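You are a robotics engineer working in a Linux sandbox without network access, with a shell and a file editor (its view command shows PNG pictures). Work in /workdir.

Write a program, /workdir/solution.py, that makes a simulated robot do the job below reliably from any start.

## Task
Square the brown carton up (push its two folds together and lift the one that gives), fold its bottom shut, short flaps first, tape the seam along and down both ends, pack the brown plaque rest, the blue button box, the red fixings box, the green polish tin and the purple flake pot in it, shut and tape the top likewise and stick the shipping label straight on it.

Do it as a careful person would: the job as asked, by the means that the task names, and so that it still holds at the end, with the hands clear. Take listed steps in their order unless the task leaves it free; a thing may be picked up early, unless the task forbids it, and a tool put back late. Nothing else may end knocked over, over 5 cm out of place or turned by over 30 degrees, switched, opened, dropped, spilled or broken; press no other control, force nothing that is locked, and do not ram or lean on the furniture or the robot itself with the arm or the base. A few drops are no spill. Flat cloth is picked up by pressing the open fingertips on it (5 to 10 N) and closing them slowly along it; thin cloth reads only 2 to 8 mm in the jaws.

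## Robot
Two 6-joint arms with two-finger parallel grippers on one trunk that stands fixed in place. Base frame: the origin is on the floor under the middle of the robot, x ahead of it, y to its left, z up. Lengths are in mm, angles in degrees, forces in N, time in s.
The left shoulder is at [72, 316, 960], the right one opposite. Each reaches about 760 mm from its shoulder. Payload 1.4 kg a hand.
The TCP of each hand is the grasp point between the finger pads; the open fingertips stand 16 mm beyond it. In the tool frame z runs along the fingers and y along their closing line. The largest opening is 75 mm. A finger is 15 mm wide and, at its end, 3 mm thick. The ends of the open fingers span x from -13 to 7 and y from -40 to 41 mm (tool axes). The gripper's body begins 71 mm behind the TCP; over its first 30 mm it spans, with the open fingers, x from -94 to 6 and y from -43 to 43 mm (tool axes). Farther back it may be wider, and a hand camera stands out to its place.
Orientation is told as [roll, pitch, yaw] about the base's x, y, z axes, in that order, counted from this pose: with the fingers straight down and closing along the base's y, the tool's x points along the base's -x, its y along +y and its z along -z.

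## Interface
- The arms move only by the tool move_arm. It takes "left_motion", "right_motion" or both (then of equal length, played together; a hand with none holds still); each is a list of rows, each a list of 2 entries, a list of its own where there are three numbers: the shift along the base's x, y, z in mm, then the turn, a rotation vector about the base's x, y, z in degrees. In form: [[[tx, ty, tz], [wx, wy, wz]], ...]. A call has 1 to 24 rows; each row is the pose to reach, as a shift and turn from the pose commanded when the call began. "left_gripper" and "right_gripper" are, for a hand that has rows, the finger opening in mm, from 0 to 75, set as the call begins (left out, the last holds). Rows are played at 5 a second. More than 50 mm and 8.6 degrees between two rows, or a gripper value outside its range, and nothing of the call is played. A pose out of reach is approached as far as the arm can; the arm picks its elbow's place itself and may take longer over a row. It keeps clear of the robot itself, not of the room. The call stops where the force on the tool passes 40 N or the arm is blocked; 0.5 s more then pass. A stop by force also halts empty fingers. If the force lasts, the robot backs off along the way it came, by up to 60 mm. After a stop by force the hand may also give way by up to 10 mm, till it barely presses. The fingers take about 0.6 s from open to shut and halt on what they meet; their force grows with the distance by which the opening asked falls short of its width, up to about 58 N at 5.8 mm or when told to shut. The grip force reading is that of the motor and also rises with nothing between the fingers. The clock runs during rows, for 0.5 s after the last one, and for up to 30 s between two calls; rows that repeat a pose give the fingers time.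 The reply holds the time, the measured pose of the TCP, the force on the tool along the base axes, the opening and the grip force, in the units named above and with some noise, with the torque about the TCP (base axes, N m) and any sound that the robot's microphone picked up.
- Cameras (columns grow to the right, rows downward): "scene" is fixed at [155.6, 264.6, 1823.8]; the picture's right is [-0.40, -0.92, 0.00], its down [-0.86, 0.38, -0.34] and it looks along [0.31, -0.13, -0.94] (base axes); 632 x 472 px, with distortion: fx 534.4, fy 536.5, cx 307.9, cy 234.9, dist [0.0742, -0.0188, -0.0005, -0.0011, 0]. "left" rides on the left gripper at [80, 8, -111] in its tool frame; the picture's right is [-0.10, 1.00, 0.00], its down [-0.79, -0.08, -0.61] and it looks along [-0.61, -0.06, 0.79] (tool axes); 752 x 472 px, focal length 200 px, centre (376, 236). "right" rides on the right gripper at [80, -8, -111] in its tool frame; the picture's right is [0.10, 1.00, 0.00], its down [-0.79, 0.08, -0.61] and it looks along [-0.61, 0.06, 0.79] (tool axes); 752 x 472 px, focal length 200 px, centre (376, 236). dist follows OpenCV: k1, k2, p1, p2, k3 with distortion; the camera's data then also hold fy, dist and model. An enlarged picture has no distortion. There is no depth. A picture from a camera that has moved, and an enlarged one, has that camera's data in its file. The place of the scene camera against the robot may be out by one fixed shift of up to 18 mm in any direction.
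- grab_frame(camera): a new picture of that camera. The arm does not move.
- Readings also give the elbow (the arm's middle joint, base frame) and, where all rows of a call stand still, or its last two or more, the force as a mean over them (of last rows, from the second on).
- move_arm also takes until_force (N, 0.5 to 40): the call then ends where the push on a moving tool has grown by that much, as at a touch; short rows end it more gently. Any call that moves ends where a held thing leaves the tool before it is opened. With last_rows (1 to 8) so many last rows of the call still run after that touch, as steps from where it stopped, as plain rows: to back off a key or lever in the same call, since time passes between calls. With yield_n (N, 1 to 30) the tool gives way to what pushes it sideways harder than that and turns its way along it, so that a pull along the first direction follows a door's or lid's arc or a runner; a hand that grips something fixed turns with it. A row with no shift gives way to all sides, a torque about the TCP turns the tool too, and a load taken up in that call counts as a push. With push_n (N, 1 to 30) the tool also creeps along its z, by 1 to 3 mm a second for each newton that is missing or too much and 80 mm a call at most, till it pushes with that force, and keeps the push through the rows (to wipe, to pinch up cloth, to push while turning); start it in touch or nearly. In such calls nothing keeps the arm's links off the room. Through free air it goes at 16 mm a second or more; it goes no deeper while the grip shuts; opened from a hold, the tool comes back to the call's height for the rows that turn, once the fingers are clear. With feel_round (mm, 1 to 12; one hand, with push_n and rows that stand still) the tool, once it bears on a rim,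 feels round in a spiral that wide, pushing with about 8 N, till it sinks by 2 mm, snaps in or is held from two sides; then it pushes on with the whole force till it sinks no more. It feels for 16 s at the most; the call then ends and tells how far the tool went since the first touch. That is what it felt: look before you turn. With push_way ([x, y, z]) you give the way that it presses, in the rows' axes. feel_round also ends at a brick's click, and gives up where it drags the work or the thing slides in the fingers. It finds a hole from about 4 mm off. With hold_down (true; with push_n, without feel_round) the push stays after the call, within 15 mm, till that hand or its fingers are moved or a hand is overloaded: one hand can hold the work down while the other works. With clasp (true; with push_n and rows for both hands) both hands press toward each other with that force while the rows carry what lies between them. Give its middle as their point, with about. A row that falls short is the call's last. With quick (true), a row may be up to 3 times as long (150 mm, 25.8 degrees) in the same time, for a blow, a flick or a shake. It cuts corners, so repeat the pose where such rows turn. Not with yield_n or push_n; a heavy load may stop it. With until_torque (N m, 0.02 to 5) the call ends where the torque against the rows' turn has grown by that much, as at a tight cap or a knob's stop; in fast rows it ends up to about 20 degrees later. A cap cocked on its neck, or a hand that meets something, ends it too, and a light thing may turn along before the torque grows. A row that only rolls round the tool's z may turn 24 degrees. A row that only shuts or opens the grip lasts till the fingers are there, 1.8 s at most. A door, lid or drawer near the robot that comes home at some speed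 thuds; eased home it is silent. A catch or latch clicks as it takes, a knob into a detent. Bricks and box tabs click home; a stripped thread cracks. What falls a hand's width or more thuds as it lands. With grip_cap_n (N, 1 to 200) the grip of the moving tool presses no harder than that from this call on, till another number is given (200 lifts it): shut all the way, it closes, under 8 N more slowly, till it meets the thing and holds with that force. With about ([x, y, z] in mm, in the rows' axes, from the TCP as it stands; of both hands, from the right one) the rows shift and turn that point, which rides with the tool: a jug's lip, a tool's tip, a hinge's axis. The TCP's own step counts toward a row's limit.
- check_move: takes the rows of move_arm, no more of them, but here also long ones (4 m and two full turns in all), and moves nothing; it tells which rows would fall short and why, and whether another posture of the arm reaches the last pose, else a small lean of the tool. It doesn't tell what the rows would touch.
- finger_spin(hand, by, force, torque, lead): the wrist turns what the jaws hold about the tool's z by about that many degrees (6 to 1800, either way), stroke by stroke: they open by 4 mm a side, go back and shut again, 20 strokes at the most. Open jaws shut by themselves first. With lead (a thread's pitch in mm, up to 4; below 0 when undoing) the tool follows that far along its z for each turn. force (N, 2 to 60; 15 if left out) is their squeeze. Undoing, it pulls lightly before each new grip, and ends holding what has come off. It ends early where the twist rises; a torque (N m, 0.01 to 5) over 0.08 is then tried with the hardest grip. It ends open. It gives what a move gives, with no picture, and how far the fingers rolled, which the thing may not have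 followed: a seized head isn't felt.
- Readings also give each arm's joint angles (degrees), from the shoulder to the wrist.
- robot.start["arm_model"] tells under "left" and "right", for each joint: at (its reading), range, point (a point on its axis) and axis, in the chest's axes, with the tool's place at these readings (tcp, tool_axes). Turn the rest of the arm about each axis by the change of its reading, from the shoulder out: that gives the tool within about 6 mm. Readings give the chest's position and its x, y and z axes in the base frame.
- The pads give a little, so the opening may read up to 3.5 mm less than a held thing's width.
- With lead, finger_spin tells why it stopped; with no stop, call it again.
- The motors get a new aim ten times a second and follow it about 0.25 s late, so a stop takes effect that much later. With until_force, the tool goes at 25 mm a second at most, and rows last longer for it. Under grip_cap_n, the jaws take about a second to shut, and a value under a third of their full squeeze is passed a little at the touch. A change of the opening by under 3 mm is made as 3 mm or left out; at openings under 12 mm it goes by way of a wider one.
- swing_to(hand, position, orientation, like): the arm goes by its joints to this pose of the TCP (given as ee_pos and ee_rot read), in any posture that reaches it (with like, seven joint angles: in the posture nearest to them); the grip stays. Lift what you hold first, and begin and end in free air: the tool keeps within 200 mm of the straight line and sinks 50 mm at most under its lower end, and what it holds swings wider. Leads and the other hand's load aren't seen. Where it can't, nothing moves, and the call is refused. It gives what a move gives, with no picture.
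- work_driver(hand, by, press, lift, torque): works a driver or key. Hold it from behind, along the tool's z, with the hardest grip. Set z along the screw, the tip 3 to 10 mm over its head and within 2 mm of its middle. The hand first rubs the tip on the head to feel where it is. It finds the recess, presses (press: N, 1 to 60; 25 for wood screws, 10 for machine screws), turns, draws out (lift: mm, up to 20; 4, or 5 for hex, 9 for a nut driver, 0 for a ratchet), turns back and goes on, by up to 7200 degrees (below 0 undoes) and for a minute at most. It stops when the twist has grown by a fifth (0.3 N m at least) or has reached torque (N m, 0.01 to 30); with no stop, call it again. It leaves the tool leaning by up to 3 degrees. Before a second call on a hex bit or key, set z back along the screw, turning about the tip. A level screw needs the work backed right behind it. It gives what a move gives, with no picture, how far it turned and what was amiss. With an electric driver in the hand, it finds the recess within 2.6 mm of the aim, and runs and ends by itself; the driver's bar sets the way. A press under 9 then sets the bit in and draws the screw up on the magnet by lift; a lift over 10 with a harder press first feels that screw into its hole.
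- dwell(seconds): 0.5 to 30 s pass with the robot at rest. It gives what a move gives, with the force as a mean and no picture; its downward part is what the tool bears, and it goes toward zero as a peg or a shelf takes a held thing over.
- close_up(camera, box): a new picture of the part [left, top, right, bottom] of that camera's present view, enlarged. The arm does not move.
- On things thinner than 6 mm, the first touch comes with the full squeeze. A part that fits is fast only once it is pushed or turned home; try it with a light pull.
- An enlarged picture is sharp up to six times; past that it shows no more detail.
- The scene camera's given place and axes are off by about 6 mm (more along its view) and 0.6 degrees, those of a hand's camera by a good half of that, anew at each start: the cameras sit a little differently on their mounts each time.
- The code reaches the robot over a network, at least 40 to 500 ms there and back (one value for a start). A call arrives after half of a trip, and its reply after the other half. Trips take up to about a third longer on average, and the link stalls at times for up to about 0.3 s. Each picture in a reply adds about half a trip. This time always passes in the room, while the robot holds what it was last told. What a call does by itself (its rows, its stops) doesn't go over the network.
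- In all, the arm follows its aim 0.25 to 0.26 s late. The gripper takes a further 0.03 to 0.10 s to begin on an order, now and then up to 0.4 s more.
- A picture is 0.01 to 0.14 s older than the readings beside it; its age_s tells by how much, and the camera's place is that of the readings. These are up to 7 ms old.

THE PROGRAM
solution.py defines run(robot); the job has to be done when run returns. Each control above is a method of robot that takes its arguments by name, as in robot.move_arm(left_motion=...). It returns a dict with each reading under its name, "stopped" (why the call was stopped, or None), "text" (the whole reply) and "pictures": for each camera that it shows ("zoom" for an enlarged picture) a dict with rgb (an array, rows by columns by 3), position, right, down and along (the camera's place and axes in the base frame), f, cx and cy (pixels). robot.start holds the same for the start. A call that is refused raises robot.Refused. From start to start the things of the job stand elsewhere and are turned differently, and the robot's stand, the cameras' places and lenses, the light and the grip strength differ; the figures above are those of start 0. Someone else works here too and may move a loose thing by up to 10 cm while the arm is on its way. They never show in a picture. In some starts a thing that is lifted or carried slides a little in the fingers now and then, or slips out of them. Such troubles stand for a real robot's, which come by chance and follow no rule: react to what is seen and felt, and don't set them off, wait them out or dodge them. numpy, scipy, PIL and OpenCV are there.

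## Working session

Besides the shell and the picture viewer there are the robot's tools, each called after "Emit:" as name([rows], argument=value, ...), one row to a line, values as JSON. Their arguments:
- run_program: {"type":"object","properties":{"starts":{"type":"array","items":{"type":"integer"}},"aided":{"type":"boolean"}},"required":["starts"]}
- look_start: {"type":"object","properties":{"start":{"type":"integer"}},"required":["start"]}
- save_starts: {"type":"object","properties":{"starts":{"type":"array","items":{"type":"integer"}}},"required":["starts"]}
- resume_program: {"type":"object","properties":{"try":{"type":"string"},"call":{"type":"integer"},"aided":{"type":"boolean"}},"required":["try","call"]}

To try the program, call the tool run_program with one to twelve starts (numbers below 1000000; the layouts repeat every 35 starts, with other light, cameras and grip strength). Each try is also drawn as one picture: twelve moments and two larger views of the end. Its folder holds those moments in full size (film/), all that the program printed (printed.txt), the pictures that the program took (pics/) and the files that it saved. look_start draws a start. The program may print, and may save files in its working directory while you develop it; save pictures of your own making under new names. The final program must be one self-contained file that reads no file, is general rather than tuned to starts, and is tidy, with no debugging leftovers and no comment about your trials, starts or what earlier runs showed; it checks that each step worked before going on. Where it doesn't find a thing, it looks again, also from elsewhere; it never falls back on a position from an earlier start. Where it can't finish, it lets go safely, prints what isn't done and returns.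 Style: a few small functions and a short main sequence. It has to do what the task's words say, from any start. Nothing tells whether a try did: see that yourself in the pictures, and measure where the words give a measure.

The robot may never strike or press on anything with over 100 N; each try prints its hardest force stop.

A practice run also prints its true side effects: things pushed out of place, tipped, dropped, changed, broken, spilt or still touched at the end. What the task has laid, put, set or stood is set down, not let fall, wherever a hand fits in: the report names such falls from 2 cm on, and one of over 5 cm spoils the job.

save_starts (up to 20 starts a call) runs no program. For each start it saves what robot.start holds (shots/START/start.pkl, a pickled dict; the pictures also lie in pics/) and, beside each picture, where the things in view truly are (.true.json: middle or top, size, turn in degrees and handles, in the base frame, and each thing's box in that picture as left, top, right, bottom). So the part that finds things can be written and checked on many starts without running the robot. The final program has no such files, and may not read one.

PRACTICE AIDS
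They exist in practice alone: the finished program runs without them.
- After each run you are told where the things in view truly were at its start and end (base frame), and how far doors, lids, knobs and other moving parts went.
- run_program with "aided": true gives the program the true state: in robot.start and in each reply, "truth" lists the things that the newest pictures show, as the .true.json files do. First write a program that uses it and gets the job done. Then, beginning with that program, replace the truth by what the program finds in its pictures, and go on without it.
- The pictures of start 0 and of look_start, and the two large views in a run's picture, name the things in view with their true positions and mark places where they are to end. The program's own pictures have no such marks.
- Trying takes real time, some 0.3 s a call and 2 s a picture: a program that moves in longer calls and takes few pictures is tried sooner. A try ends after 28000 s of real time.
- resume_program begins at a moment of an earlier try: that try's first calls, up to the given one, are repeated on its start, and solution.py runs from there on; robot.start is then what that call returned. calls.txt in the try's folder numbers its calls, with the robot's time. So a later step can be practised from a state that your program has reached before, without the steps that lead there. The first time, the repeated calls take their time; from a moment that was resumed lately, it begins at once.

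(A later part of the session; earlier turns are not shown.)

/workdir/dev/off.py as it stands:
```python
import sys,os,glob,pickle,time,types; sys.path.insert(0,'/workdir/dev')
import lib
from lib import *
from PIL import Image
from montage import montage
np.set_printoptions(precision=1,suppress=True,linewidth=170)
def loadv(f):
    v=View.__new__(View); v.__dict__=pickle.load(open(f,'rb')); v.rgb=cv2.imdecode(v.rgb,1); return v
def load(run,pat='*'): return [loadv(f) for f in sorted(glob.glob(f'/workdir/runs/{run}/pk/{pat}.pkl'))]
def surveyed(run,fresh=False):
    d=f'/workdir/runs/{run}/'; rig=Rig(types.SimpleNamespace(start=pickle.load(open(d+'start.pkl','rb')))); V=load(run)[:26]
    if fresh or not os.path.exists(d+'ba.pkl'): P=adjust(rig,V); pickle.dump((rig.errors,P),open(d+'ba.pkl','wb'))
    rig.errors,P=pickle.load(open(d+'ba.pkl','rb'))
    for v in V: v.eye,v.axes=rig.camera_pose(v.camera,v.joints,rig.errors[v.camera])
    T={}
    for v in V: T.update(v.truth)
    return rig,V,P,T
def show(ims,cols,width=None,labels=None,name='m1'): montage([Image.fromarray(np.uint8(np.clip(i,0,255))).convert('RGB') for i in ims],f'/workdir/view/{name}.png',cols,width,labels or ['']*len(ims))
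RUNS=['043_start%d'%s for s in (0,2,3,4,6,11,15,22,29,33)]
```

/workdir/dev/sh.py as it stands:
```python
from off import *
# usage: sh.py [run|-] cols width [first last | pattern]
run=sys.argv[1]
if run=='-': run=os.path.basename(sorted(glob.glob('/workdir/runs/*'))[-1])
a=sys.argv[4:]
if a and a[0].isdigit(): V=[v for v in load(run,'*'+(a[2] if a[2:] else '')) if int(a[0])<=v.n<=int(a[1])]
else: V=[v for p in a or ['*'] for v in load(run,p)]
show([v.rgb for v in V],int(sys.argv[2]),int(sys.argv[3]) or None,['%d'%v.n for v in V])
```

Emit:
run_program(starts=[0,4,6,11,15,33], aided=true)

```text
start 0: the program ran to its end; ended at 583 s after 242 calls; force stops 2, the hardest at 40 N; side effects: pk goods is still touched; picture: runs/057_start0/film.png
truly, at the start (base frame, mm): brown plaque rest middle [454.0, 527.0, 767.0], turned 67.0 degrees; brown carton inside top [442.0, 133.0, 828.0], turned -90.0 degrees; blue button box middle [656.0, 390.0, 769.0], turned 67.0 degrees; red fixings box middle [612.0, 502.0, 770.0], turned 67.0 degrees; green polish tin middle [507.0, 460.0, 766.0], turned 67.0 degrees; purple flake pot middle [567.0, 407.0, 774.0], turned 67.0 degrees; shipping label middle [465.0, -407.0, 830.0], turned -88.0 degrees; brown carton back bottom flap middle [394.0, -38.0, 752.0], turned to 0.0 degrees (shut 90.0, open 0.0); brown carton front bottom flap middle [393.0, 132.0, 742.0], turned to 0.0 degrees (shut 90.0, open 0.0); brown carton left bottom flap middle [396.0, 168.0, 749.0], turned to 0.0 degrees (shut 90.0, open 0.0); brown carton back wall middle [488.0, -37.0, 752.0], turned to 178.0 degrees (shut 90.0, open 0.0); brown carton left wall middle [486.0, 168.0, 749.0], turned to 2.0 degrees (shut 90.0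, open 0.0); brown carton back top flap middle [582.0, -36.0, 752.0], turned to 0.0 degrees (shut 90.0, open 0.0); red tape gun middle [502.0, -248.0, 784.0], turned 2.0 degrees; brown carton front top flap middle [580.0, 134.0, 742.0], turned to 0.0 degrees (shut 90.0, open 0.0); brown carton left top flap middle [576.0, 169.0, 749.0], turned to 0.0 degrees (shut 90.0, open 0.0)
truly, at the end (base frame, mm): brown carton middle [505.0, 42.0, 792.0], turned -90.0 degrees; brown plaque rest middle [456.0, 70.0, 759.0], turned -89.0 degrees; brown carton inside top [419.0, 43.0, 748.0], turned -90.0 degrees; blue button box middle [656.0, 390.0, 769.0], turned 67.0 degrees; red fixings box middle [612.0, 502.0, 770.0], turned 67.0 degrees; green polish tin middle [507.0, 460.0, 766.0], turned 67.0 degrees; purple flake pot middle [567.0, 407.0, 774.0], turned 67.0 degrees; shipping label middle [465.0, -407.0, 830.0], turned -88.0 degrees; order board middle [569.0, 466.0, 747.0], turned 67.0 degrees; brown carton right top flap middle [419.0, -109.0, 873.0], turned to -38.5 degrees (shut 90.0, open 0.0); brown carton left top flap middle [418.0, 191.0, 871.0], turned to -42.8 degrees (shut 90.0, open 0.0); brown carton left wall middle [419.0, 162.0, 792.0], turned to 88.2 degrees (shut 90.0, open 0.0); brown carton right wall middle [418.0, -82.0, 792.0], turned to 88.2 degrees (shut 90.0, open 0.0); brown carton back top flap middle [333.0, 38.0, 886.0], turned to 1.3 degrees (shut 90.0, open 0.0); red tape gun middle [502.0, -251.0, 784.0], turned -1.0 degrees; brown carton left bottom flap middle [420.0, 119.0, 746.0], turned to 89.9 degrees (shut 90.0, open 0.0)
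truly, parts that move: brown carton back bottom flap turns from 90 (shut) to 0 (open) degrees: 0 at the start, -1.5 to 90.3 on the way, 90 at the end; brown carton front bottom flap turns from 90 (shut) to 0 (open) degrees: 0 at the start, -1.4 to 90.3 on the way, 90.2 at the end; brown carton left bottom flap turns from 90 (shut) to 0 (open) degrees: 0 at the start, 0 to 147.1 on the way, 89.9 at the end; brown carton back wall turns from 90 (shut) to 0 (open) degrees: 178 at the start, 45 to 178 on the way, 91.8 at the end; brown carton left wall turns from 90 (shut) to 0 (open) degrees: 2 at the start, 2 to 121.5 on the way, 88.2 at the end; brown carton back top flap turns from 90 (shut) to 0 (open) degrees: 0 at the start, -0.1 to 2.8 on the way, 1.3 at the end; brown carton front top flap turns from 90 (shut) to 0 (open) degrees: 0 at the start, -7.6 to 0.9 on the way, -1.4 at the end; brown carton left top flap turns from 90 (shut) to 0 (open) degrees: 0 at the start, -80.7 to 1.3 on the way, -42.8 at the end

start 4: the program ran to its end; ended at 253 s after 95 calls; force stops 0; side effects: none; picture: runs/057_start4/film.png
truly, at the start (base frame, mm): brown plaque rest middle [735.0, 409.0, 767.0], turned -91.0 degrees; brown carton inside top [400.0, 126.0, 828.0], turned -94.0 degrees; blue button box middle [496.0, 458.0, 769.0], turned -91.0 degrees; red fixings box middle [580.0, 372.0, 770.0], turned -91.0 degrees; green polish tin middle [661.0, 450.0, 766.0], turned -91.0 degrees; purple flake pot middle [585.0, 477.0, 774.0], turned -91.0 degrees; shipping label middle [456.0, -414.0, 830.0], turned -88.0 degrees; brown carton back bottom flap middle [340.0, -41.0, 752.0], turned to 0.0 degrees (shut 90.0, open 0.0); brown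 carton back wall middle [434.0, -47.0, 752.0], turned to 178.0 degrees (shut 90.0, open 0.0); brown carton front bottom flap middle [351.0, 129.0, 742.0], turned to 0.0 degrees (shut 90.0, open 0.0); brown carton left bottom flap middle [357.0, 164.0, 749.0], turned to 0.0 degrees (shut 90.0, open 0.0); brown carton back top flap middle [528.0, -53.0, 752.0], turned to 0.0 degrees (shut 90.0, open 0.0); brown carton left wall middle [447.0, 158.0, 749.0], turned to 2.0 degrees (shut 90.0, open 0.0); brown carton front top flap middle [538.0, 117.0, 742.0], turned to 0.0 degrees (shut 90.0, open 0.0); red tape gun middle [494.0, -255.0, 784.0], turned 2.0 degrees; brown carton left top flap middle [537.0, 152.0, 749.0], turned to 0.0 degrees (shut 90.0, open 0.0)
truly, at the end (base frame, mm): brown carton middle [433.0, 182.0, 742.0], turned -79.0 degrees; brown plaque rest middle [735.0, 409.0, 767.0], turned -91.0 degrees; brown carton inside top [389.0, 173.0, 828.0], turned -79.0 degrees; blue button box middle [496.0, 458.0, 769.0], turned -91.0 degrees; red fixings box middle [580.0, 372.0, 770.0], turned -91.0 degrees; green polish tin middle [661.0, 450.0, 766.0], turned -91.0 degrees; purple flake pot middle [585.0, 477.0, 774.0], turned -91.0 degrees; shipping label middle [456.0, -414.0, 830.0], turned -88.0 degrees; brown carton left bottom flap middle [332.0, 229.0, 809.0], turned to 0.0 degrees (shut 90.0, open 0.0); brown carton left wall middle [420.0, 246.0, 809.0], turned to 49.0 degrees (shut 90.0, open 0.0); brown carton left top flap middle [509.0, 262.0, 808.0], turned to 2.4 degrees (shut 90.0, open 0.0); brown carton back bottom flap middle [362.0, 54.0, 874.0], turned to 0.1 degrees (shut 90.0, open 0.0); brown carton back wall middle [454.0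, 72.0, 874.0], turned to 131.0 degrees (shut 90.0, open 0.0); red tape gun middle [494.0, -255.0, 784.0], turned 2.0 degrees; label feeder middle [482.0, -413.0, 792.0], turned -88.0 degrees; brown carton back top flap middle [546.0, 90.0, 874.0], turned to 0.1 degrees (shut 90.0, open 0.0)
truly, parts that move: brown carton back bottom flap turns from 90 (shut) to 0 (open) degrees: 0 at the start, 0 to 0.1 on the way, 0.1 at the end; brown carton back wall turns from 90 (shut) to 0 (open) degrees: 178 at the start, 45 to 178 on the way, 131 at the end; brown carton front bottom flap turns from 90 (shut) to 0 (open) degrees: 0 at the start, 0 to 0.5 on the way, 0.5 at the end; brown carton left bottom flap turns from 90 (shut) to 0 (open) degrees: 0 at the start, 0 to 0 on the way, 0 at the end; brown carton back top flap turns from 90 (shut) to 0 (open) degrees: 0 at the start, 0 to 0.1 on the way, 0.1 at the end; brown carton left wall turns from 90 (shut) to 0 (open) degrees: 2 at the start, 2 to 119.7 on the way, 49 at the end; brown carton front top flap turns from 90 (shut) to 0 (open) degrees: 0 at the start, 0 to 0.2 on the way, 0.2 at the end; brown carton left top flap turns from 90 (shut) to 0 (open) degrees: 0 at the start, 0 to 2.5 on the way, 2.4 at the end

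start 6: the program ran to its end; ended at 363 s after 121 calls; force stops 0; side effects: none; picture: runs/057_start6/film.png
truly, at the start (base frame, mm): brown carton middle [512.0, 27.0, 742.0], turned -89.0 degrees; brown plaque rest middle [486.0, 492.0, 767.0], turned 43.0 degrees; brown carton inside top [467.0, 27.0, 828.0], turned -89.0 degrees; blue button box middle [619.0, 287.0, 769.0], turned 43.0 degrees; red fixings box middle [622.0, 407.0, 770.0], turned 43.0 degrees; green polish tin middle [509.0, 410.0, 766.0], turned 43.0 degrees; purple flake pot middle [544.0, 337.0, 774.0], turned 43.0 degrees; shipping label middle [494.0, -530.0, 830.0], turned -92.0 degrees; label feeder middle [520.0, -531.0, 792.0], turned -92.0 degrees; red tape gun middle [544.0, -374.0, 784.0], turned -2.0 degrees; packing board middle [542.0, -460.0, 747.0], turned -92.0 degrees; brown carton right bottom flap middle [426.0, -179.0, 745.0], turned to -0.0 degrees (shut 90.0, open 0.0); brown carton back bottom flap middle [421.0, -144.0, 752.0], turned to 0.0 degrees (shut 90.0, open 0.0); brown carton back wall middle [515.0, -143.0, 752.0], turned to 178.0 degrees (shut 90.0, open 0.0); order board middle [569.0, 391.0, 747.0], turned 43.0 degrees
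truly, at the end (base frame, mm): brown carton middle [306.0, -18.0, 871.0], turned -88.0 degrees; brown plaque rest middle [486.0, 492.0, 767.0], turned 43.0 degrees; brown carton inside top [392.0, -15.0, 919.0], turned -88.0 degrees; blue button box middle [619.0, 287.0, 769.0], turned 43.0 degrees; red fixings box middle [622.0, 407.0, 770.0], turned 43.0 degrees; green polish tin middle [509.0, 410.0, 766.0], turned 43.0 degrees; purple flake pot middle [544.0, 337.0, 774.0], turned 43.0 degrees; shipping label middle [494.0, -530.0, 830.0], turned -92.0 degrees; brown carton right wall middle [398.0, -139.0, 874.0], turned to 88.4 degrees (shut 90.0, open 0.0); brown carton left wall middle [389.0, 105.0, 874.0], turned to 88.4 degrees (shut 90.0, open 0.0); brown carton right bottom flap middle [396.0, -96.0, 922.0], turned to 88.2 degrees (shut 90.0, open 0.0); brown carton left bottom flap middle [388.0, 61.0, 922.0], turned to 87.7 degrees (shut 90.0, open 0.0); brown carton front bottom flap middle [304.0, -18.0, 965.0], turned to 0.1 degrees (shut 90.0, open 0.0); brown carton right top flap middle [401.0, -139.0, 784.0], turned to -0.2 degrees (shut 90.0, open 0.0); brown carton left top flap middle [391.0, 104.0, 784.0], turned to 0.8 degrees (shut 90.0, open 0.0); brown carton back bottom flap middle [477.0, -16.0, 970.0], turned to 0.1 degrees (shut 90.0, open 0.0)
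truly, parts that move: brown carton right bottom flap turns from 90 (shut) to 0 (open) degrees: -0 at the start, -0 to 144.5 on the way, 88.2 at the end; brown carton back bottom flap turns from 90 (shut) to 0 (open) degrees: 0 at the start, 0 to 0.1 on the way, 0.1 at the end; brown carton back wall turns from 90 (shut) to 0 (open) degrees: 178 at the start, 45 to 178 on the way, 91.6 at the end; brown carton back top flap turns from 90 (shut) to 0 (open) degrees: 0 at the start, 0 to 0 on the way, 0 at the end; brown carton right wall turns from 90 (shut) to 0 (open) degrees: 2 at the start, 2 to 135 on the way, 88.4 at the end; brown carton left bottom flap turns from 90 (shut) to 0 (open) degrees: 0 at the start, 0 to 143.9 on the way, 87.7 at the end; brown carton left wall turns from 90 (shut) to 0 (open) degrees: 2 at the start, 2 to 117 on the way, 88.4 at the end; brown carton front bottom flap turns from 90 (shut) to 0 (open) degrees: 0 at the start, 0 to 0.2 on the way, 0.1 at the end

start 11: the program ran to its end; ended at 312 s after 111 calls; force stops 0; side effects: none; picture: runs/057_start11/film.png
truly, at the start (base frame, mm): brown carton middle [527.0, 63.0, 742.0], turned -93.0 degrees; brown plaque rest middle [567.0, 569.0, 767.0], turned 13.0 degrees; brown carton inside top [483.0, 66.0, 828.0], turned -93.0 degrees; blue button box middle [576.0, 324.0, 769.0], turned 13.0 degrees; red fixings box middle [640.0, 426.0, 770.0], turned 13.0 degrees; green polish tin middle [545.0, 487.0, 766.0], turned 13.0 degrees; purple flake pot middle [537.0, 406.0, 774.0], turned 13.0 degrees; shipping label middle [566.0, -460.0, 830.0], turned -87.0 degrees; label feeder middle [592.0, -458.0, 792.0], turned -87.0 degrees; brown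 carton right bottom flap middle [427.0, -137.0, 745.0], turned to -0.0 degrees (shut 90.0, open 0.0); packing board middle [607.0, -385.0, 747.0], turned -87.0 degrees; brown carton back bottom flap middle [425.0, -101.0, 752.0], turned to 0.0 degrees (shut 90.0, open 0.0); red tape gun middle [601.0, -300.0, 784.0], turned 3.0 degrees; brown carton back wall middle [518.0, -106.0, 752.0], turned to 178.0 degrees (shut 90.0, open 0.0)
truly, at the end (base frame, mm): brown carton middle [353.0, -1.0, 871.0], turned -88.0 degrees; brown plaque rest middle [567.0, 569.0, 767.0], turned 13.0 degrees; brown carton inside top [439.0, 2.0, 919.0], turned -88.0 degrees; blue button box middle [576.0, 324.0, 769.0], turned 13.0 degrees; red fixings box middle [640.0, 426.0, 770.0], turned 13.0 degrees; green polish tin middle [545.0, 487.0, 766.0], turned 13.0 degrees; purple flake pot middle [537.0, 406.0, 774.0], turned 13.0 degrees; shipping label middle [566.0, -460.0, 830.0], turned -87.0 degrees; brown carton right wall middle [444.0, -124.0, 874.0], turned to 87.7 degrees (shut 90.0, open 0.0); brown carton left wall middle [437.0, 120.0, 874.0], turned to 87.7 degrees (shut 90.0, open 0.0); brown carton right bottom flap middle [443.0, -80.0, 923.0], turned to 87.1 degrees (shut 90.0, open 0.0); brown carton left bottom flap middle [435.0, 77.0, 922.0], turned to 88.7 degrees (shut 90.0, open 0.0); brown carton front bottom flap middle [350.0, -1.0, 965.0], turned to -1.4 degrees (shut 90.0, open 0.0); brown carton right top flap middle [447.0, -123.0, 784.0], turned to 1.1 degrees (shut 90.0, open 0.0); brown carton left top flap middle [439.0, 121.0, 784.0], turned to -0.7 degrees (shut 90.0, open 0.0); brown carton back bottom flap middle [525.0, -2.0, 970.0], turned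 to -1.3 degrees (shut 90.0, open 0.0)
truly, parts that move: brown carton right bottom flap turns from 90 (shut) to 0 (open) degrees: -0 at the start, -0 to 142.8 on the way, 87.1 at the end; brown carton back bottom flap turns from 90 (shut) to 0 (open) degrees: 0 at the start, -1.4 to 0 on the way, -1.3 at the end; brown carton back wall turns from 90 (shut) to 0 (open) degrees: 178 at the start, 45 to 178 on the way, 92.3 at the end; brown carton left bottom flap turns from 90 (shut) to 0 (open) degrees: 0 at the start, 0 to 145.3 on the way, 88.7 at the end; brown carton right wall turns from 90 (shut) to 0 (open) degrees: 2 at the start, 2 to 135 on the way, 87.7 at the end; brown carton right top flap turns from 90 (shut) to 0 (open) degrees: -0 at the start, -0 to 2.4 on the way, 1.1 at the end; brown carton front bottom flap turns from 90 (shut) to 0 (open) degrees: 0 at the start, -1.5 to 0.2 on the way, -1.4 at the end; brown carton left wall turns from 90 (shut) to 0 (open) degrees: 2 at the start, 2 to 116.2 on the way, 87.7 at the end

start 15: the program ran to its end; ended at 638 s after 255 calls; force stops 0; side effects: pk polish was dropped, not set down; green polish tin was let fall 12 cm into its place; picture: runs/057_start15/film.png
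truly, at the start (base frame, mm): brown carton middle [314.0, 56.0, 742.0], turned -90.0 degrees; brown plaque rest middle [645.0, 355.0, 767.0], turned -86.0 degrees; brown carton inside top [270.0, 56.0, 828.0], turned -90.0 degrees; blue button box middle [403.0, 382.0, 769.0], turned -86.0 degrees; red fixings box middle [494.0, 303.0, 770.0], turned -86.0 degrees; green polish tin middle [567.0, 389.0, 766.0], turned -86.0 degrees; purple flake pot middle [489.0, 408.0, 774.0], turned -86.0 degrees; shipping label middle [294.0, -481.0, 830.0], turned -89.0 degrees; brown carton back wall middle [313.0, -114.0, 752.0], turned to 178.0 degrees (shut 90.0, open 0.0); brown carton back bottom flap middle [220.0, -114.0, 752.0], turned to 0.0 degrees (shut 90.0, open 0.0); brown carton front bottom flap middle [221.0, 56.0, 742.0], turned to 0.0 degrees (shut 90.0, open 0.0); brown carton left wall middle [315.0, 91.0, 749.0], turned to 2.0 degrees (shut 90.0, open 0.0); brown carton left bottom flap middle [225.0, 91.0, 749.0], turned to 0.0 degrees (shut 90.0, open 0.0); brown carton right wall middle [313.0, -149.0, 745.0], turned to 2.0 degrees (shut 90.0, open 0.0); brown carton back top flap middle [407.0, -115.0, 752.0], turned to 0.0 degrees (shut 90.0, open 0.0); brown carton front top flap middle [408.0, 55.0, 742.0], turned to 0.0 degrees (shut 90.0, open 0.0)
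truly, at the end (base frame, mm): brown carton middle [504.0, 0.0, 792.0], turned -91.0 degrees; brown plaque rest middle [645.0, 355.0, 767.0], turned -86.0 degrees; brown carton inside top [417.0, 1.0, 748.0], turned -91.0 degrees; blue button box middle [395.0, 56.0, 761.0], turned -92.0 degrees; red fixings box middle [453.0, -75.0, 762.0], turned -91.0 degrees; green polish tin middle [581.0, 389.0, 766.0], turned -84.0 degrees; purple flake pot middle [391.0, -27.0, 765.0], turned 169.0 degrees; shipping label middle [294.0, -481.0, 830.0], turned -89.0 degrees; brown carton right top flap middle [415.0, -150.0, 872.0], turned to -40.2 degrees (shut 90.0, open 0.0); order board middle [515.0, 355.0, 747.0], turned -86.0 degrees; red tape gun middle [340.0, -321.0, 784.0], turned -1.0 degrees; brown carton left top flap middle [418.0, 148.0, 873.0], turned to -38.0 degrees (shut 90.0, open 0.0); label feeder middle [320.0, -480.0, 792.0], turned -89.0 degrees; packing board middle [337.0, -408.0, 747.0], turned -89.0 degrees; brown carton right wall middle [415.0, -122.0, 792.0], turned to 89.2 degrees (shut 90.0, open 0.0); brown carton back top flap middle [331.0, 0.0, 886.0], turned to 1.2 degrees (shut 90.0, open 0.0)
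truly, parts that move: brown carton back wall turns from 90 (shut) to 0 (open) degrees: 178 at the start, 45 to 178 on the way, 90.8 at the end; brown carton back bottom flap turns from 90 (shut) to 0 (open) degrees: 0 at the start, 0 to 90.4 on the way, 90 at the end; brown carton front bottom flap turns from 90 (shut) to 0 (open) degrees: 0 at the start, 0 to 90.3 on the way, 90.2 at the end; brown carton left wall turns from 90 (shut) to 0 (open) degrees: 2 at the start, 2 to 118.5 on the way, 89.2 at the end; brown carton left bottom flap turns from 90 (shut) to 0 (open) degrees: 0 at the start, 0 to 143 on the way, 89.9 at the end; brown carton right wall turns from 90 (shut) to 0 (open) degrees: 2 at the start, 2 to 135 on the way, 89.2 at the end; brown carton back top flap turns from 90 (shut) to 0 (open) degrees: 0 at the start, -0.6 to 2 on the way, 1.2 at the end; brown carton front top flap turns from 90 (shut) to 0 (open) degrees: 0 at the start, -7.2 to 1 on the way, 0.7 at the end

start 33: the program ran to its end; ended at 213 s after 88 calls; force stops 0; side effects: none; picture: runs/057_start33/film.png
truly, at the start (base frame, mm): brown carton middle [342.0, 144.0, 742.0], turned -66.0 degrees; brown plaque rest middle [574.0, 560.0, 767.0], turned -54.0 degrees; brown carton inside top [302.0, 126.0, 828.0], turned -66.0 degrees; blue button box middle [353.0, 456.0, 769.0], turned -54.0 degrees; red fixings box middle [472.0, 436.0, 770.0], turned -54.0 degrees; green polish tin middle [490.0, 548.0, 766.0], turned -54.0 degrees; purple flake pot middle [413.0, 523.0, 774.0], turned -54.0 degrees; shipping label middle [354.0, -387.0, 830.0], turned -86.0 degrees; brown carton front bottom flap middle [257.0, 106.0, 742.0], turned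 to 0.0 degrees (shut 90.0, open 0.0); brown carton left bottom flap middle [246.0, 140.0, 749.0], turned to 0.0 degrees (shut 90.0, open 0.0); brown carton back bottom flap middle [325.0, -49.0, 752.0], turned to 0.0 degrees (shut 90.0, open 0.0); brown carton left wall middle [328.0, 176.0, 749.0], turned to 2.0 degrees (shut 90.0, open 0.0); brown carton back wall middle [411.0, -12.0, 752.0], turned to 178.0 degrees (shut 90.0, open 0.0); order board middle [463.0, 492.0, 747.0], turned -54.0 degrees; brown carton front top flap middle [428.0, 182.0, 742.0], turned to 0.0 degrees (shut 90.0, open 0.0); brown carton left top flap middle [411.0, 212.0, 749.0], turned to 0.0 degrees (shut 90.0, open 0.0)
truly, at the end (base frame, mm): brown carton middle [388.0, 136.0, 742.0], turned -91.0 degrees; brown plaque rest middle [574.0, 560.0, 767.0], turned -54.0 degrees; brown carton inside top [343.0, 137.0, 828.0], turned -91.0 degrees; blue button box middle [353.0, 456.0, 769.0], turned -54.0 degrees; red fixings box middle [472.0, 436.0, 770.0], turned -54.0 degrees; green polish tin middle [490.0, 548.0, 766.0], turned -54.0 degrees; purple flake pot middle [413.0, 523.0, 774.0], turned -54.0 degrees; shipping label middle [354.0, -387.0, 830.0], turned -86.0 degrees; red tape gun middle [386.0, -227.0, 784.0], turned 4.0 degrees; brown carton left bottom flap middle [299.0, 203.0, 809.0], turned to -0.0 degrees (shut 90.0, open 0.0); brown carton left wall middle [388.0, 202.0, 809.0], turned to 49.3 degrees (shut 90.0, open 0.0); brown carton back wall middle [386.0, 25.0, 874.0], turned to 130.7 degrees (shut 90.0, open 0.0); label feeder middle [380.0, -385.0, 792.0], turned -86.0 degrees; brown carton back bottom flap middle [292.0, 27.0, 874.0], turned to 0.1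 degrees (shut 90.0, open 0.0); brown carton right wall middle [385.0, -41.0, 807.0], turned to 49.3 degrees (shut 90.0, open 0.0); brown carton left top flap middle [478.0, 200.0, 809.0], turned to 1.1 degrees (shut 90.0, open 0.0)
truly, parts that move: brown carton front bottom flap turns from 90 (shut) to 0 (open) degrees: 0 at the start, 0 to 0.1 on the way, 0.1 at the end; brown carton left bottom flap turns from 90 (shut) to 0 (open) degrees: 0 at the start, 0 to 0 on the way, -0 at the end; brown carton back bottom flap turns from 90 (shut) to 0 (open) degrees: 0 at the start, 0 to 0.1 on the way, 0.1 at the end; brown carton left wall turns from 90 (shut) to 0 (open) degrees: 2 at the start, 2 to 118.5 on the way, 49.3 at the end; brown carton back wall turns from 90 (shut) to 0 (open) degrees: 178 at the start, 45 to 178 on the way, 130.7 at the end; brown carton front top flap turns from 90 (shut) to 0 (open) degrees: 0 at the start, 0 to 0.2 on the way, 0.2 at the end; brown carton left top flap turns from 90 (shut) to 0 (open) degrees: 0 at the start, 0 to 3.1 on the way, 1.1 at the end; brown carton right bottom flap turns from 90 (shut) to 0 (open) degrees: -0 at the start, -0 to -0 on the way, 0 at the end
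```

```bash
cd /workdir; ./L 'EXC|Backing|stopped|reach|== .*(end|square|stand_|shut_|pack|stick)' | cut -c1-250
```

```text
## 057_start0
== 40 t44 real 102 square_up
  NOTE 85 ['stopped in row 4 (right hand): the force on the tool passed its limit at 40 N (the readings are from after the stop); the commanded pose is now the measured one']
Backing off: stopped in row 4 (right hand): the force on the tool passed its limit at 40 N (the readings are from after the stop); the commanded pose is now the measured one
== 92 t228 real 363 stand_bottom_up
== 102 t261 real 385 shut_bottom
== 173 t439 real 558 stand_upright
== 207 t512 real 626 pack
  NOTE 242 ['stopped in row 4 (left hand): the force on the tool passed its limit at 40 N (the readings are from after the stop); the commanded pose is now the measured one']
EXC Stopped('stopped in row 4 (left hand): the force on the tool passed its limit at 40 N (the readings are from after the stop); the commanded pose is now the measured one') ['g:1219', 'pack:1121', 'g:1219', 'take_item:1093', 'move:305', 'play:285',
== 242 t583 real 683 end
## 057_start4
== 40 t52 real 111 square_up
== 77 t204 real 337 stand_bottom_up
EXC Failed('the carton is not to be seen') ['g:1219', 'stand_bottom_up:887', 'g:1219', 'turn_over:881', 'see_carton:738', 'locate:1200', 'locate:699']
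== 95 t251 real 397 end
## 057_start6
== 40 t44 real 106 square_up
== 77 t193 real 357 stand_bottom_up
== 97 t252 real 403 shut_bottom
EXC Failed('the short flaps do not stay folded') ['run:1168', 'g:1219', 'shut_bottom:1022', 'shut_and_tape:1238', 'shut_and_tape:1004', 'g:1219', 'fold_short_flaps:919']
== 121 t362 real 503 end
## 057_start11
== 40 t39 real 103 square_up
== 70 t160 real 300 stand_bottom_up
== 80 t192 real 327 shut_bottom
EXC Failed('the short flaps do not stay folded') ['run:1168', 'g:1219', 'shut_bottom:1022', 'shut_and_tape:1238', 'shut_and_tape:1004', 'g:1219', 'fold_short_flaps:919']
== 111 t311 real 437 end
## 057_start15
== 40 t46 real 111 square_up
== 77 t196 real 345 stand_bottom_up
== 87 t230 real 371 shut_bottom
== 159 t437 real 575 stand_upright
== 193 t510 real 650 pack
  NOTE 255 ['heard: thud', 'stopped in row 6 (left hand): the held thing left the tool; the commanded pose is now the measured one']
EXC Stopped('stopped in row 6 (left hand): the held thing left the tool; the commanded pose is now the measured one') ['run:1168', 'g:1219', 'pack:1121', 'put_item:1108', 'move:305', 'play:285', 'check:290']
== 255 t638 real 765 end
## 057_start33
== 40 t45 real 109 square_up
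== 70 t168 real 296 stand_bottom_up
EXC Failed('the carton is not to be seen') ['g:1219', 'stand_bottom_up:887', 'g:1219', 'turn_over:881', 'see_carton:738', 'locate:1200', 'locate:699']
== 88 t212 real 350 end
12:06:22
```

```bash
cd /workdir/runs; for s in 4 33; do grep -E 'SEE|overbend|tip_f' 057_start$s/log.txt | tail -19 | cut -c1-170; echo; done; grep -E 'SEE|overbend' 057_start0/log.txt | head -19 | cut -c1-170; for s in 6 11 15; do grep SEE 057_start$s/log.txt | head -10| cut -c1-150; echo; done
```

```text
SEE 58 t132 carton 2 [423.5 131.3  -1.2] off [13.5 -3.9 -1.2] s1.13 cpu12 true [429  47 747] yaw -91 tilt 0 rw2
SEE 66 t163 carton 18 [431.5 129.6  -1.5] off [ 8.  -1.7 -0.3] s0.64 cpu13 true [427  51 771] yaw -92 tilt 0 rw19
    . 67 t180 overbend:788 r [ 318 -266  290] e[-2 -1  0] F[0 0 0] w40
    . 68 t183 overbend:789 l [432 254   2] e[-3  3  1] F[-1  2  4] w0 r [ 418 -113   62] e[-7 -3  2] F[0 0 1] w40
    . 69 t188 overbend:792 l [409 159  27] e[-1 -1 -3] F[-3  0  1] w0 r [405  -1 159] e[-5 11 -8] F[0 0 6] w40
    . 70 t190 overbend:794 l [415 330 155] e[ 5  0 -5] F[ 2  1 -1] w0 r [405   0 147] e[ -5  -1 -14] F[-3  0  3] w40
    . 71 t191 overbend:795 r [405  45 121] e[-5 -4 -6] F[ 1 -7 25] w40
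    . 72 t197 overbend:796
    . 73 t201 overbend:797 r [ 414 -154  218] e[ 4 -2 -4] F[ 0 -1 -2] w40
SEE 77 t204 carton 90 [398.7   5.9  -3.7] off [-11.3 -19.2  -3.7] s0.64 cpu13 true [404   8 828] yaw -92 tilt 0 rw91
    . 78 t223 tip_forward:840 l [398 148 135] e[-10  -1 -11] F[1 0 1] w44 r [ 381 -136  132] e[ -9   2 -14] F[ 0 -1  1] w44
    . 79 t225 tip_forward:841 l [409 127 135] e[ 2 -2 -3] F[-1  9  1] w44 r [ 394 -116  135] e[ 3  1 -3] F[ -1 -11   2] w44
    . 80 t230 tip_forward:842 l [463 169 181] e[  3 -17  15] F[-3 -2  3] w44 r [455 -46 173] e[-5 15  7] F[-4  1  0] w44
    . 81 t232 tip_forward:844 l [461 171 149] e[  1 -16  13] F[ 3 -1  3] w44 r [454 -50 144] e[-6 10  8] F[-4 -3  4] w44
    . 82 t233 tip_forward:845 l [460 194 147] e[ 0 -3  1] F[ 2  0 -2] w44 r [464 -67 151] e[4 3 5] F[-4  0  0] w44
    . 83 t235 tip_forward:846 l [458 243 210] e[-2  1 -6] F[4 3 0] w44 r [ 458 -116  212] e[-2 -1 -4] F[3 0 0] w44
SEE 87 t240 carton False [429.2 181.6  10.7] off [ 19.2 118.5  10.7] s0.35 cpu1 true [443 127 808] yaw -79 tilt 0 lt2
SEE 91 t244 carton False [407.1 176.4   9.5] off [ -2.9 113.2   9.5] s0.33 cpu4 true [443 127 808] yaw -79 tilt 0 lt2
SEE 95 t251 carton False [ 409.4 -137.4   89.3] off [  -0.6 -200.5   89.3] s0.36 cpu14 true [443 127 808] yaw -79 tilt 0 lt2

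SEE 51 t100 carton 2 [398.1 167.2   2.6] off [-11.9  -1.7   2.6] s1.15 cpu12 yaw -88 tilt 0 
SEE 59 t130 carton 18 [398.7 171.2   1.8] off [ 0.5  4.  -0.8] s0.72 cpu12 true [398  87 770] yaw -88 tilt 0 rw18
    . 60 t145 overbend:788 r [ 319 -233  289] e[-1 -2 -1] F[0 0 0] w40
    . 61 t148 overbend:789 l [392 295   3] e[-3  2  2] F[0 0 1] w0 r [401 -70  61] e[-5 -2  2] F[0 0 1] w40
    . 62 t152 overbend:792 l [410 195  25] e[ 0  1 -5] F[-4  0  0] w0 r [406  36 165] e[-4 15 -2] F[-3  2 10] w41
    . 63 t155 overbend:794 l [413 363 156] e[ 3 -1 -4] F[ 0  0 -1] w0 r [405  35 147] e[ -5   0 -14] F[-2  0  4] w40
    . 64 t156 overbend:795 r [405  79 122] e[-5 -4 -6] F[ 2 -8 25] w40
    . 65 t162 overbend:796
    . 66 t165 overbend:797 r [ 414 -119  217] e[ 4  0 -4] F[ 0  0 -2] w40
SEE 70 t168 carton 90 [407.1  35.7  -2.5] off [ -2.9 -23.2  -2.5] s0.84 cpu12 true [402  37 829] yaw -92 tilt 0 rw90
    . 71 t186 tip_forward:840 l [405 178 136] e[ -9  -1 -10] F[0 0 1] w44 r [ 393 -106  133] e[ -8   1 -13] F[ 1 -1  0] w44
    . 72 t188 tip_forward:841 l [415 156 137] e[ 2 -3 -1] F[-2 12  3] w44 r [404 -86 136] e[ 2  2 -2] F[ -1 -12   2] w44
    . 73 t192 tip_forward:842 l [460 204 179] e[  0 -16  13] F[2 1 4] w44 r [463 -10 187] e[ 3 17 21] F[ 0 -2  6] w44
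    . 74 t194 tip_forward:844 l [466 204 174] e[  6 -17  38] F[ 0  6 15] w43 r [467 -13 184] e[ 7 14 48] F[  0 -11  19] w44
    . 75 t196 tip_forward:845 l [459 228 148] e[-1 -2  2] F[4 1 0] w44 r [465 -30 158] e[ 5  7 12] F[-4 -2  2] w44
    . 76 t197 tip_forward:846 l [460 278 210] e[ 0  2 -6] F[3 2 0] w44 r [459 -83 211] e[-1 -2 -5] F[ 4 -1  1] w44
SEE 80 t202 carton False [387.4 122.2  -0.9] off [-22.6  25.3  -0.9] s0.35 cpu1 true [386  80 808] yaw -91 tilt 0 rw49
SEE 84 t206 carton True [284.8  22.3   0.3] off [-125.2  -74.5    0.3] s0.31 cpu4 true [387  80 808] yaw -91 tilt 0 rw49
SEE 88 t212 carton False [373.2   7.   88.1] off [-36.8 -89.9  88.1] s0.40 cpu14 true [387  80 808] yaw -91 tilt 0 lt1 rw49

SEE 44 t74 carton 2 [483.6 140.3   1.8] off [-1.7 -0.5  0.4] s1.11 cpu13 yaw -90 tilt 0 
SEE 51 t99 carton 2 [428.  151.6  -0.7] off [18.   0.  -0.7] s1.26 cpu13 yaw -92 tilt 0 
SEE 58 t122 carton 2 [426.3 149.9  -0.6] off [16.3 -1.7 -0.6] s1.22 cpu13 yaw -92 tilt 0 
SEE 65 t145 carton 2 [426.3 148.7  -1.5] off [16.3 -2.9 -1.5] s1.29 cpu12 true [423  62 747] yaw -93 tilt 0 rw2
SEE 72 t167 carton 2 [422.9 149.9  -1.6] off [12.9 -1.7 -1.6] s1.23 cpu12 true [421  63 747] yaw -93 tilt 0 rw2
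SEE 80 t195 carton 18 [423.5 147.   -2.7] off [ 0.6 -2.9 -1.1] s0.74 cpu12 true [418  67 770] yaw -94 tilt 0 rw17
    . 81 t210 overbend:788 r [ 318 -249  289] e[-2 -1 -1] F[-1  1  0] w40
    . 82 t213 overbend:789 l [426 271   4] e[-4  2  3] F[-1  1  3] w0 r [406 -94  63] e[-6 -1  3] F[0 0 2] w40
    . 83 t217 overbend:792 l [409 178  25] e[-1  1 -5] F[-3  0 -1] w0 r [409  19 164] e[-1 16 -3] F[0 0 9] w41
    . 84 t220 overbend:794 l [412 346 156] e[ 2 -1 -4] F[ 2  2 -1] w0 r [407  21 150] e[ -3   4 -11] F[-2  0  6] w40
    . 85 t221 overbend:795 r [408  56 127] e[ -2 -10   0] F[4 3 3] w40
SEE 92 t228 carton 82 [410.   40.4  -2.1] off [ 0.  -1.2 -2.1] s0.86 cpu12 true [407  24 827] yaw -93 tilt 0 lt1 rw81
SEE 102 t261 carton True [410.6  79.   -1.4] off [ 0.6 -0.6 -1.4] s0.80 cpu1 true [409  75 876] yaw -92 tilt 90 lt1 rw92
SEE 109 t274 carton 0 [415.   41.    0.2] off [ 5.  -0.6  0.2] s0.70 cpu1 true [414  39 876] yaw -90 tilt 90 lt1 rw87
SEE 117 t309 carton 85 [413.3  38.1   0.2] off [-1.7 -2.9  0. ] s0.74 cpu2 true [413  35 876] yaw -90 tilt 90 fb-1 lb89 lt1 rb87 rw87
SEE 124 t323 carton 0 [411.1  38.7 -45. ] off [ 1.1 -2.9  0. ] s0.86 cpu1 true [409  36 876] yaw -136 tilt 90 bb-1 fb-1 lb89 rb87 rw91
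SEE 131 t338 carton 0 [445.6 -43.3 -79.1] off [0.6 1.7 1.9] s0.69 cpu1 true [441 -49 876] yaw -168 tilt 90 bb-1 fb-1 lb89 rb87 rw87
SEE 140 t364 carton 90 [445.6 -46.6 -79.7] off [ 0.  -3.3 -0.6] s0.76 cpu2 true [442 -52 876] yaw -168 tilt 90 bb90 fb89 ft-3 lb90 rb90 rw88
SEE 143 t368 tape gun lying [ 505.7 -242.     2.8] off [-0.6  0.   1.7] s1.84 cpu1
SEE 44 t75 carton 2 [527.2  15.6  -0.7] off [ 0.6 -7.4 -0.1] s1.06 cpu13 true [513 -58 747] yaw -89 tilt 0 rw2
SEE 51 t102 carton 2 [424.1  19.    1.2] off [14.1  2.3  1.2] s1.03 cpu13 true [413 -61 747] yaw -89 tilt 0 rw2
SEE 58 t126 carton 2 [424.1  14.4  -0.7] off [14.1 -2.3 -0.7] s1.10 cpu13 true [411 -63 747] yaw -90 tilt 0 rw2
SEE 66 t155 carton 18 [425.7  17.8  -1.4] off [ 1.6  3.4 -0.7] s0.78 cpu12 true [410 -56 769] yaw -91 tilt 0 rw17
SEE 77 t193 carton 90 [404.9 -38.5  -1.3] off [ -5.1 -17.4  -1.3] s0.87 cpu12 true [392 -32 828] yaw -90 tilt 0 rw90
SEE 87 t228 carton False [471.5 -22.1   0.9] off [61.5 -1.1  0.9] s0.98 cpu2 true [458 -14 828] yaw -88 tilt 0 rw90
SEE 97 t252 carton True [405.5 -21.6   0.6] off [-4.5 -0.6  0.6] s0.87 cpu2 true [394 -14 874] yaw -88 tilt 88 lt1 rw89
SEE 105 t288 carton 0 [403.8 -23.9   0.6] off [-1.7 -2.3  0. ] s0.75 cpu2 true [393 -16 874] yaw -88 tilt 88 lb87 lt1 rb86 rw88
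SEE 113 t325 carton 0 [403.8 -24.5   0.6] off [ 0.  -0.6  0. ] s0.76 cpu2 true [393 -16 874] yaw -88 tilt 88 lb87 lt1 rb88 rw88
SEE 121 t362 carton 0 [403.8 -25.7   0.6] off [ 0.  -1.2  0. ] s0.75 cpu2 true [393 -17 874] yaw -88 tilt 88 lb87 rb88 rw88

SEE 44 t68 carton 2 [521.8  65.5  -2.1] off [-1.7 -4.5  0.5] s0.94 cpu14 true [522 -21 747] yaw -93 tilt 0 rw2
SEE 51 t93 carton 2 [455.7 111.8  -1.8] off [15.7 -3.3 -1.8] s1.06 cpu13 true [456  22 747] yaw -93 tilt 0 rw2
SEE 59 t122 carton 18 [458. 114.  -3.] off [ 2.2  2.3 -1.2] s0.65 cpu13 true [455  32 769] yaw -93 tilt 0 rw17
SEE 70 t160 carton 90 [438.3 -16.4  -0.5] off [ -1.7 -21.5  -0.5] s0.65 cpu12 true [438 -19 828] yaw -91 tilt 0 rw90
SEE 80 t192 carton True [431.6  44.3   3. ] off [-8.4  1.2  3. ] s0.52 cpu2 true [430  40 874] yaw -87 tilt 88 rt1 rw86
SEE 87 t205 carton 0 [435.9  -0.1   1.7] off [-4.1 -5.1  1.7] s0.44 cpu1 true [441   2 874] yaw -88 tilt 88 rw83
SEE 95 t239 carton 50 [441.1   3.3   2. ] off [5.1 3.4 0.3] s0.49 cpu2 true [440  -2 874] yaw -88 tilt 88 bb-1 fb-1 ft1 lb87 rb87 rt1 rw87
SEE 103 t275 carton 50 [441.1   2.7   2. ] off [ 0.  -0.6  0. ] s0.50 cpu2 true [440  -1 874] yaw -88 tilt 88 bb-1 fb-1 ft1 lb93 rb93 rt1 rw87
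SEE 111 t311 carton 50 [441.1   3.7   1.7] off [ 0.   1.1 -0.3] s0.48 cpu2 true [440  -2 874] yaw -88 tilt 88 bb-1 fb-1 ft1 lb88 rb87 rt1 rw87

SEE 44 t78 carton 2 [304.4  56.3  -0.2] off [-5.1  2.8  0.5] s0.84 cpu14 true [313 -29 747] yaw -90 tilt 0 rw2
SEE 51 t104 carton 2 [392.4  66.1   1.1] off [-17.6  -2.9   1.1] s0.97 cpu13 true [402 -19 747] yaw -90 tilt 0 rw2
SEE 58 t128 carton 2 [403.2  67.3   0. ] off [-6.8 -1.7  0. ] s0.95 cpu13 yaw -91 tilt 0 rw2
SEE 66 t157 carton 18 [413.5  66.1  -3. ] off [10.2 -1.2 -3. ] s0.73 cpu12 true [411 -14 770] yaw -92 tilt 0 rw18
SEE 77 t196 carton 90 [405.5 -14.1  -1.1] off [ -4.5 -14.1  -1.1] s0.67 cpu12 true [409 -11 829] yaw -91 tilt 0 rw90
SEE 87 t230 carton True [410.    0.    0.3] off [0.  0.  0.3] s0.79 cpu2 true [416   0 876] yaw -89 tilt 90 rw89
SEE 95 t267 carton 0 [408.3   0.6   0.6] off [-1.7  0.6  0.3] s0.68 cpu2 true [414   0 876] yaw -89 tilt 90 lb87 rb87 rw88
SEE 103 t304 carton 85 [407.7  -1.1   0.6] off [-0.6 -1.7  0. ] s0.70 cpu3 true [414   0 876] yaw -89 tilt 90 lb87 rb87 rw88
SEE 110 t320 carton 0 [413.5  -5.6 -45.3] off [ 3.5 -5.6 -0.3] s0.69 cpu1 yaw -136 tilt 90 lb87 rb87 rw91
SEE 117 t335 carton 0 [435.3 -43.9 -78.9] off [-0.6  1.1  2.1] s0.62 cpu1 true [441 -43 876] yaw -167 tilt 90 rb87 rw87
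```

```bash
cd /workdir/runs; tail -12 057_start0/log.txt | cut -c1-170; echo; tail -42 057_start15/log.txt | grep -v stand_back| cut -c1-170; cd ../dev; python sh.py 057_start6 3 520 '103*' '104*' '105*' '85*' '86*' '87*' ; ls ../runs/057_start6/pk | tail -22 | tr '\n' ' '
```

```text
    . 232 t567 put_item:1112 l [457  74  11] e[-1 -1 -1] F[-3  2  2] w51
    . 233 t570 put_item:1113 l [444  70 236] e[ 6 -5 -1] F[-3  2 -1] w51
    . 234 t572 stand_back:520 l [318 331 287] e[-2 -1 -3] F[1 2 2] w51 r [ 318 -249  289] e[-2  0 -1] F[0 0 1] w0
SEE 237 t572 carton 0 [418.4  45.6   0.4] off [0.  0.6 0.4] s0.73 cpu1 true [418  40 792] yaw -90 tilt 90 bt1 lt-42 rt-38 rw88
== 237 t572 real 677 take_item
    . 238 t578 take_item:1083 l [446 440 229] e[ 2 -2 -1] F[-5 -2 -2] w75
SEE 240 t578 green polish tin 0 [500.9 463.2   0. ] off [0.6 0.6 0. ] s1.17 cpu0 true [507.0, 460.0, 766.0] yaw 67.0 tilt 0
    . 241 t581 take_item:1092 l [495 459  75] e[-6 -4 -5] F[0 0 2] w75
  NOTE 242 ['stopped in row 4 (left hand): the force on the tool passed its limit at 40 N (the readings are from after the stop); the commanded pose is now the measured o
    . 242 t583 take_item:1093 l [495 460  19] e[-6 -4 -1] F[-1 -1  4] w75
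EXC Stopped('stopped in row 4 (left hand): the force on the tool passed its limit at 40 N (the readings are from after the stop); the commanded pose is now the measured o
== 242 t583 real 683 end

    . 211 t552 put_item:1112 l [388  53  13] e[1 0 1] F[-2  2  1] w65
    . 212 t555 put_item:1113 l [401  51 233] e[ 2 -1 -4] F[ 0  0 -1] w65
SEE 216 t557 carton 0 [410.   -3.5  -0.8] off [ 0.  -0.6  0.2] s0.60 cpu1 true [416   0 792] yaw -91 tilt 90 bt1 lt-38 rt-40 rw89
== 216 t557 real 698 take_item
    . 217 t562 take_item:1083 l [429 302 229] e[ 2  0 -1] F[-5  0 -2] w65
SEE 219 t562 red fixings box 0 [487.6 302.6  93.4] off [ 0.6  0.6 -1.2] s1.64 cpu1 true [494.0, 303.0, 770.0] yaw -86.0 tilt 0
    . 220 t568 take_item:1092 l [482 302  83] e[-5  0  3] F[0 0 1] w65
    . 221 t570 take_item:1093 l [486 302  20] e[-1  0  0] F[ 0 -1  1] w65
    . 222 t573 take_item:1094 l [487 303  19] e[ 0  0 -1] F[-2 -1  0] w42
    . 223 t575 put_item:1108 l [489 302 227] e[ 1  0 -3] F[ 1  0 -2] w42
    . 224 t578 put_item:1109 l [421 -77 220] e[-7  3 -7] F[ 3 -2  0] w42
    . 225 t580 put_item:1110 l [442 -72  33] e[-5  8 -5] F[-2  3  0] w42
    . 226 t582 put_item:1111 l [446 -78  14] e[-1  2  2] F[-2  2  4] w42
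    . 227 t584 put_item:1112 l [448 -80  14] e[1 0 2] F[-1  0  2] w51
    . 228 t587 put_item:1113 l [431 -82 235] e[ 3 -2 -2] F[ 0  0 -2] w51
SEE 232 t590 carton 0 [409.4  -3.   -1.1] off [-0.6  0.5 -0.2] s0.61 cpu1 true [416   0 792] yaw -91 tilt 90 bt1 lt-38 rt-40 rw89
== 232 t590 real 731 take_item
    . 233 t596 take_item:1083 l [424 391 229] e[ 1 -1 -1] F[-5 -2 -1] w67
SEE 235 t596 purple flake pot 0 [482.3 409.2   0. ] off [0.6 2.9 0. ] s1.78 cpu1 true [489.0, 408.0, 774.0] yaw -86.0 tilt 0
    . 236 t599 take_item:1092 l [476 407  83] e[-6 -2  3] F[ 0 -1  1] w67
    . 237 t600 take_item:1093 l [479 406  22] e[-3 -3  2] F[0 1 2] w67
    . 238 t604 take_item:1094 l [480 407  22] e[-2 -2  2] F[0 0 2] w42
    . 239 t606 put_item:1108 l [491 408 230] e[ 9 -2  0] F[-5  0 -1] w42
    . 240 t609 put_item:1109 l [399 -25 227] e[2 2 0] F[-4  5 -3] w42
    . 241 t611 put_item:1110 l [378 -24  40] e[-7  2  3] F[0 0 1] w42
    . 242 t614 put_item:1111 l [384 -27  16] e[-1  0  4] F[ 0 -1  2] w42
    . 243 t616 put_item:1112 l [384 -27  15] e[-1 -1  3] F[-4  3  0] w52
    . 244 t618 put_item:1113 l [398 -28 234] e[ 2 -1 -3] F[ 1  0 -1] w52
SEE 248 t621 carton 0 [409.4  -3.   -0.8] off [0.  0.  0.2] s0.59 cpu1 true [416   0 792] yaw -91 tilt 90 bt1 lt-38 rt-40 rw89
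== 248 t621 real 754 take_item
    . 249 t626 take_item:1083 l [502 374 230] e[ 3 -2  0] F[0 0 0] w75
SEE 251 t626 green polish tin 0 [560.5 391.4   0. ] off [2.3 5.3 0. ] s1.19 cpu0 true [567.0, 389.0, 766.0] yaw -86.0 tilt 0
    . 252 t630 take_item:1092 l [555 388  77] e[-6 -3 -3] F[0 1 1] w75
    . 253 t632 take_item:1093 l [559 390  20] e[-1 -1  0] F[-1  0  2] w75
    . 254 t635 take_item:1094 l [560 390  20] e[ 0 -2  0] F[-3 -1  1] w53
  NOTE 255 ['heard: thud', 'stopped in row 6 (left hand): the held thing left the tool; the commanded pose is now the measured one']
    . 255 t638 put_item:1108 l [562 391 232] e[1 0 2] F[-3 -1 -1] w22
EXC Stopped('stopped in row 6 (left hand): the held thing left the tool; the commanded pose is now the measured one') ['run:1168', 'g:1219', 'pack:1121', 'put_item:1108',
== 255 t638 real 765 end
077.fit 077_right.pkl 085_scene.pkl 086_left.pkl 087.fit 087_right.pkl 095_scene.pkl 096_left.pkl 097.fit 097_right.pkl 103_scene.pkl 104_left.pkl 105.fit 105_right.pkl 111_scene.pkl 112_left.pkl 113.fit 113_right.pkl 119_scene.pkl 120_left.pkl 121.fit 121_right.pkl 
```

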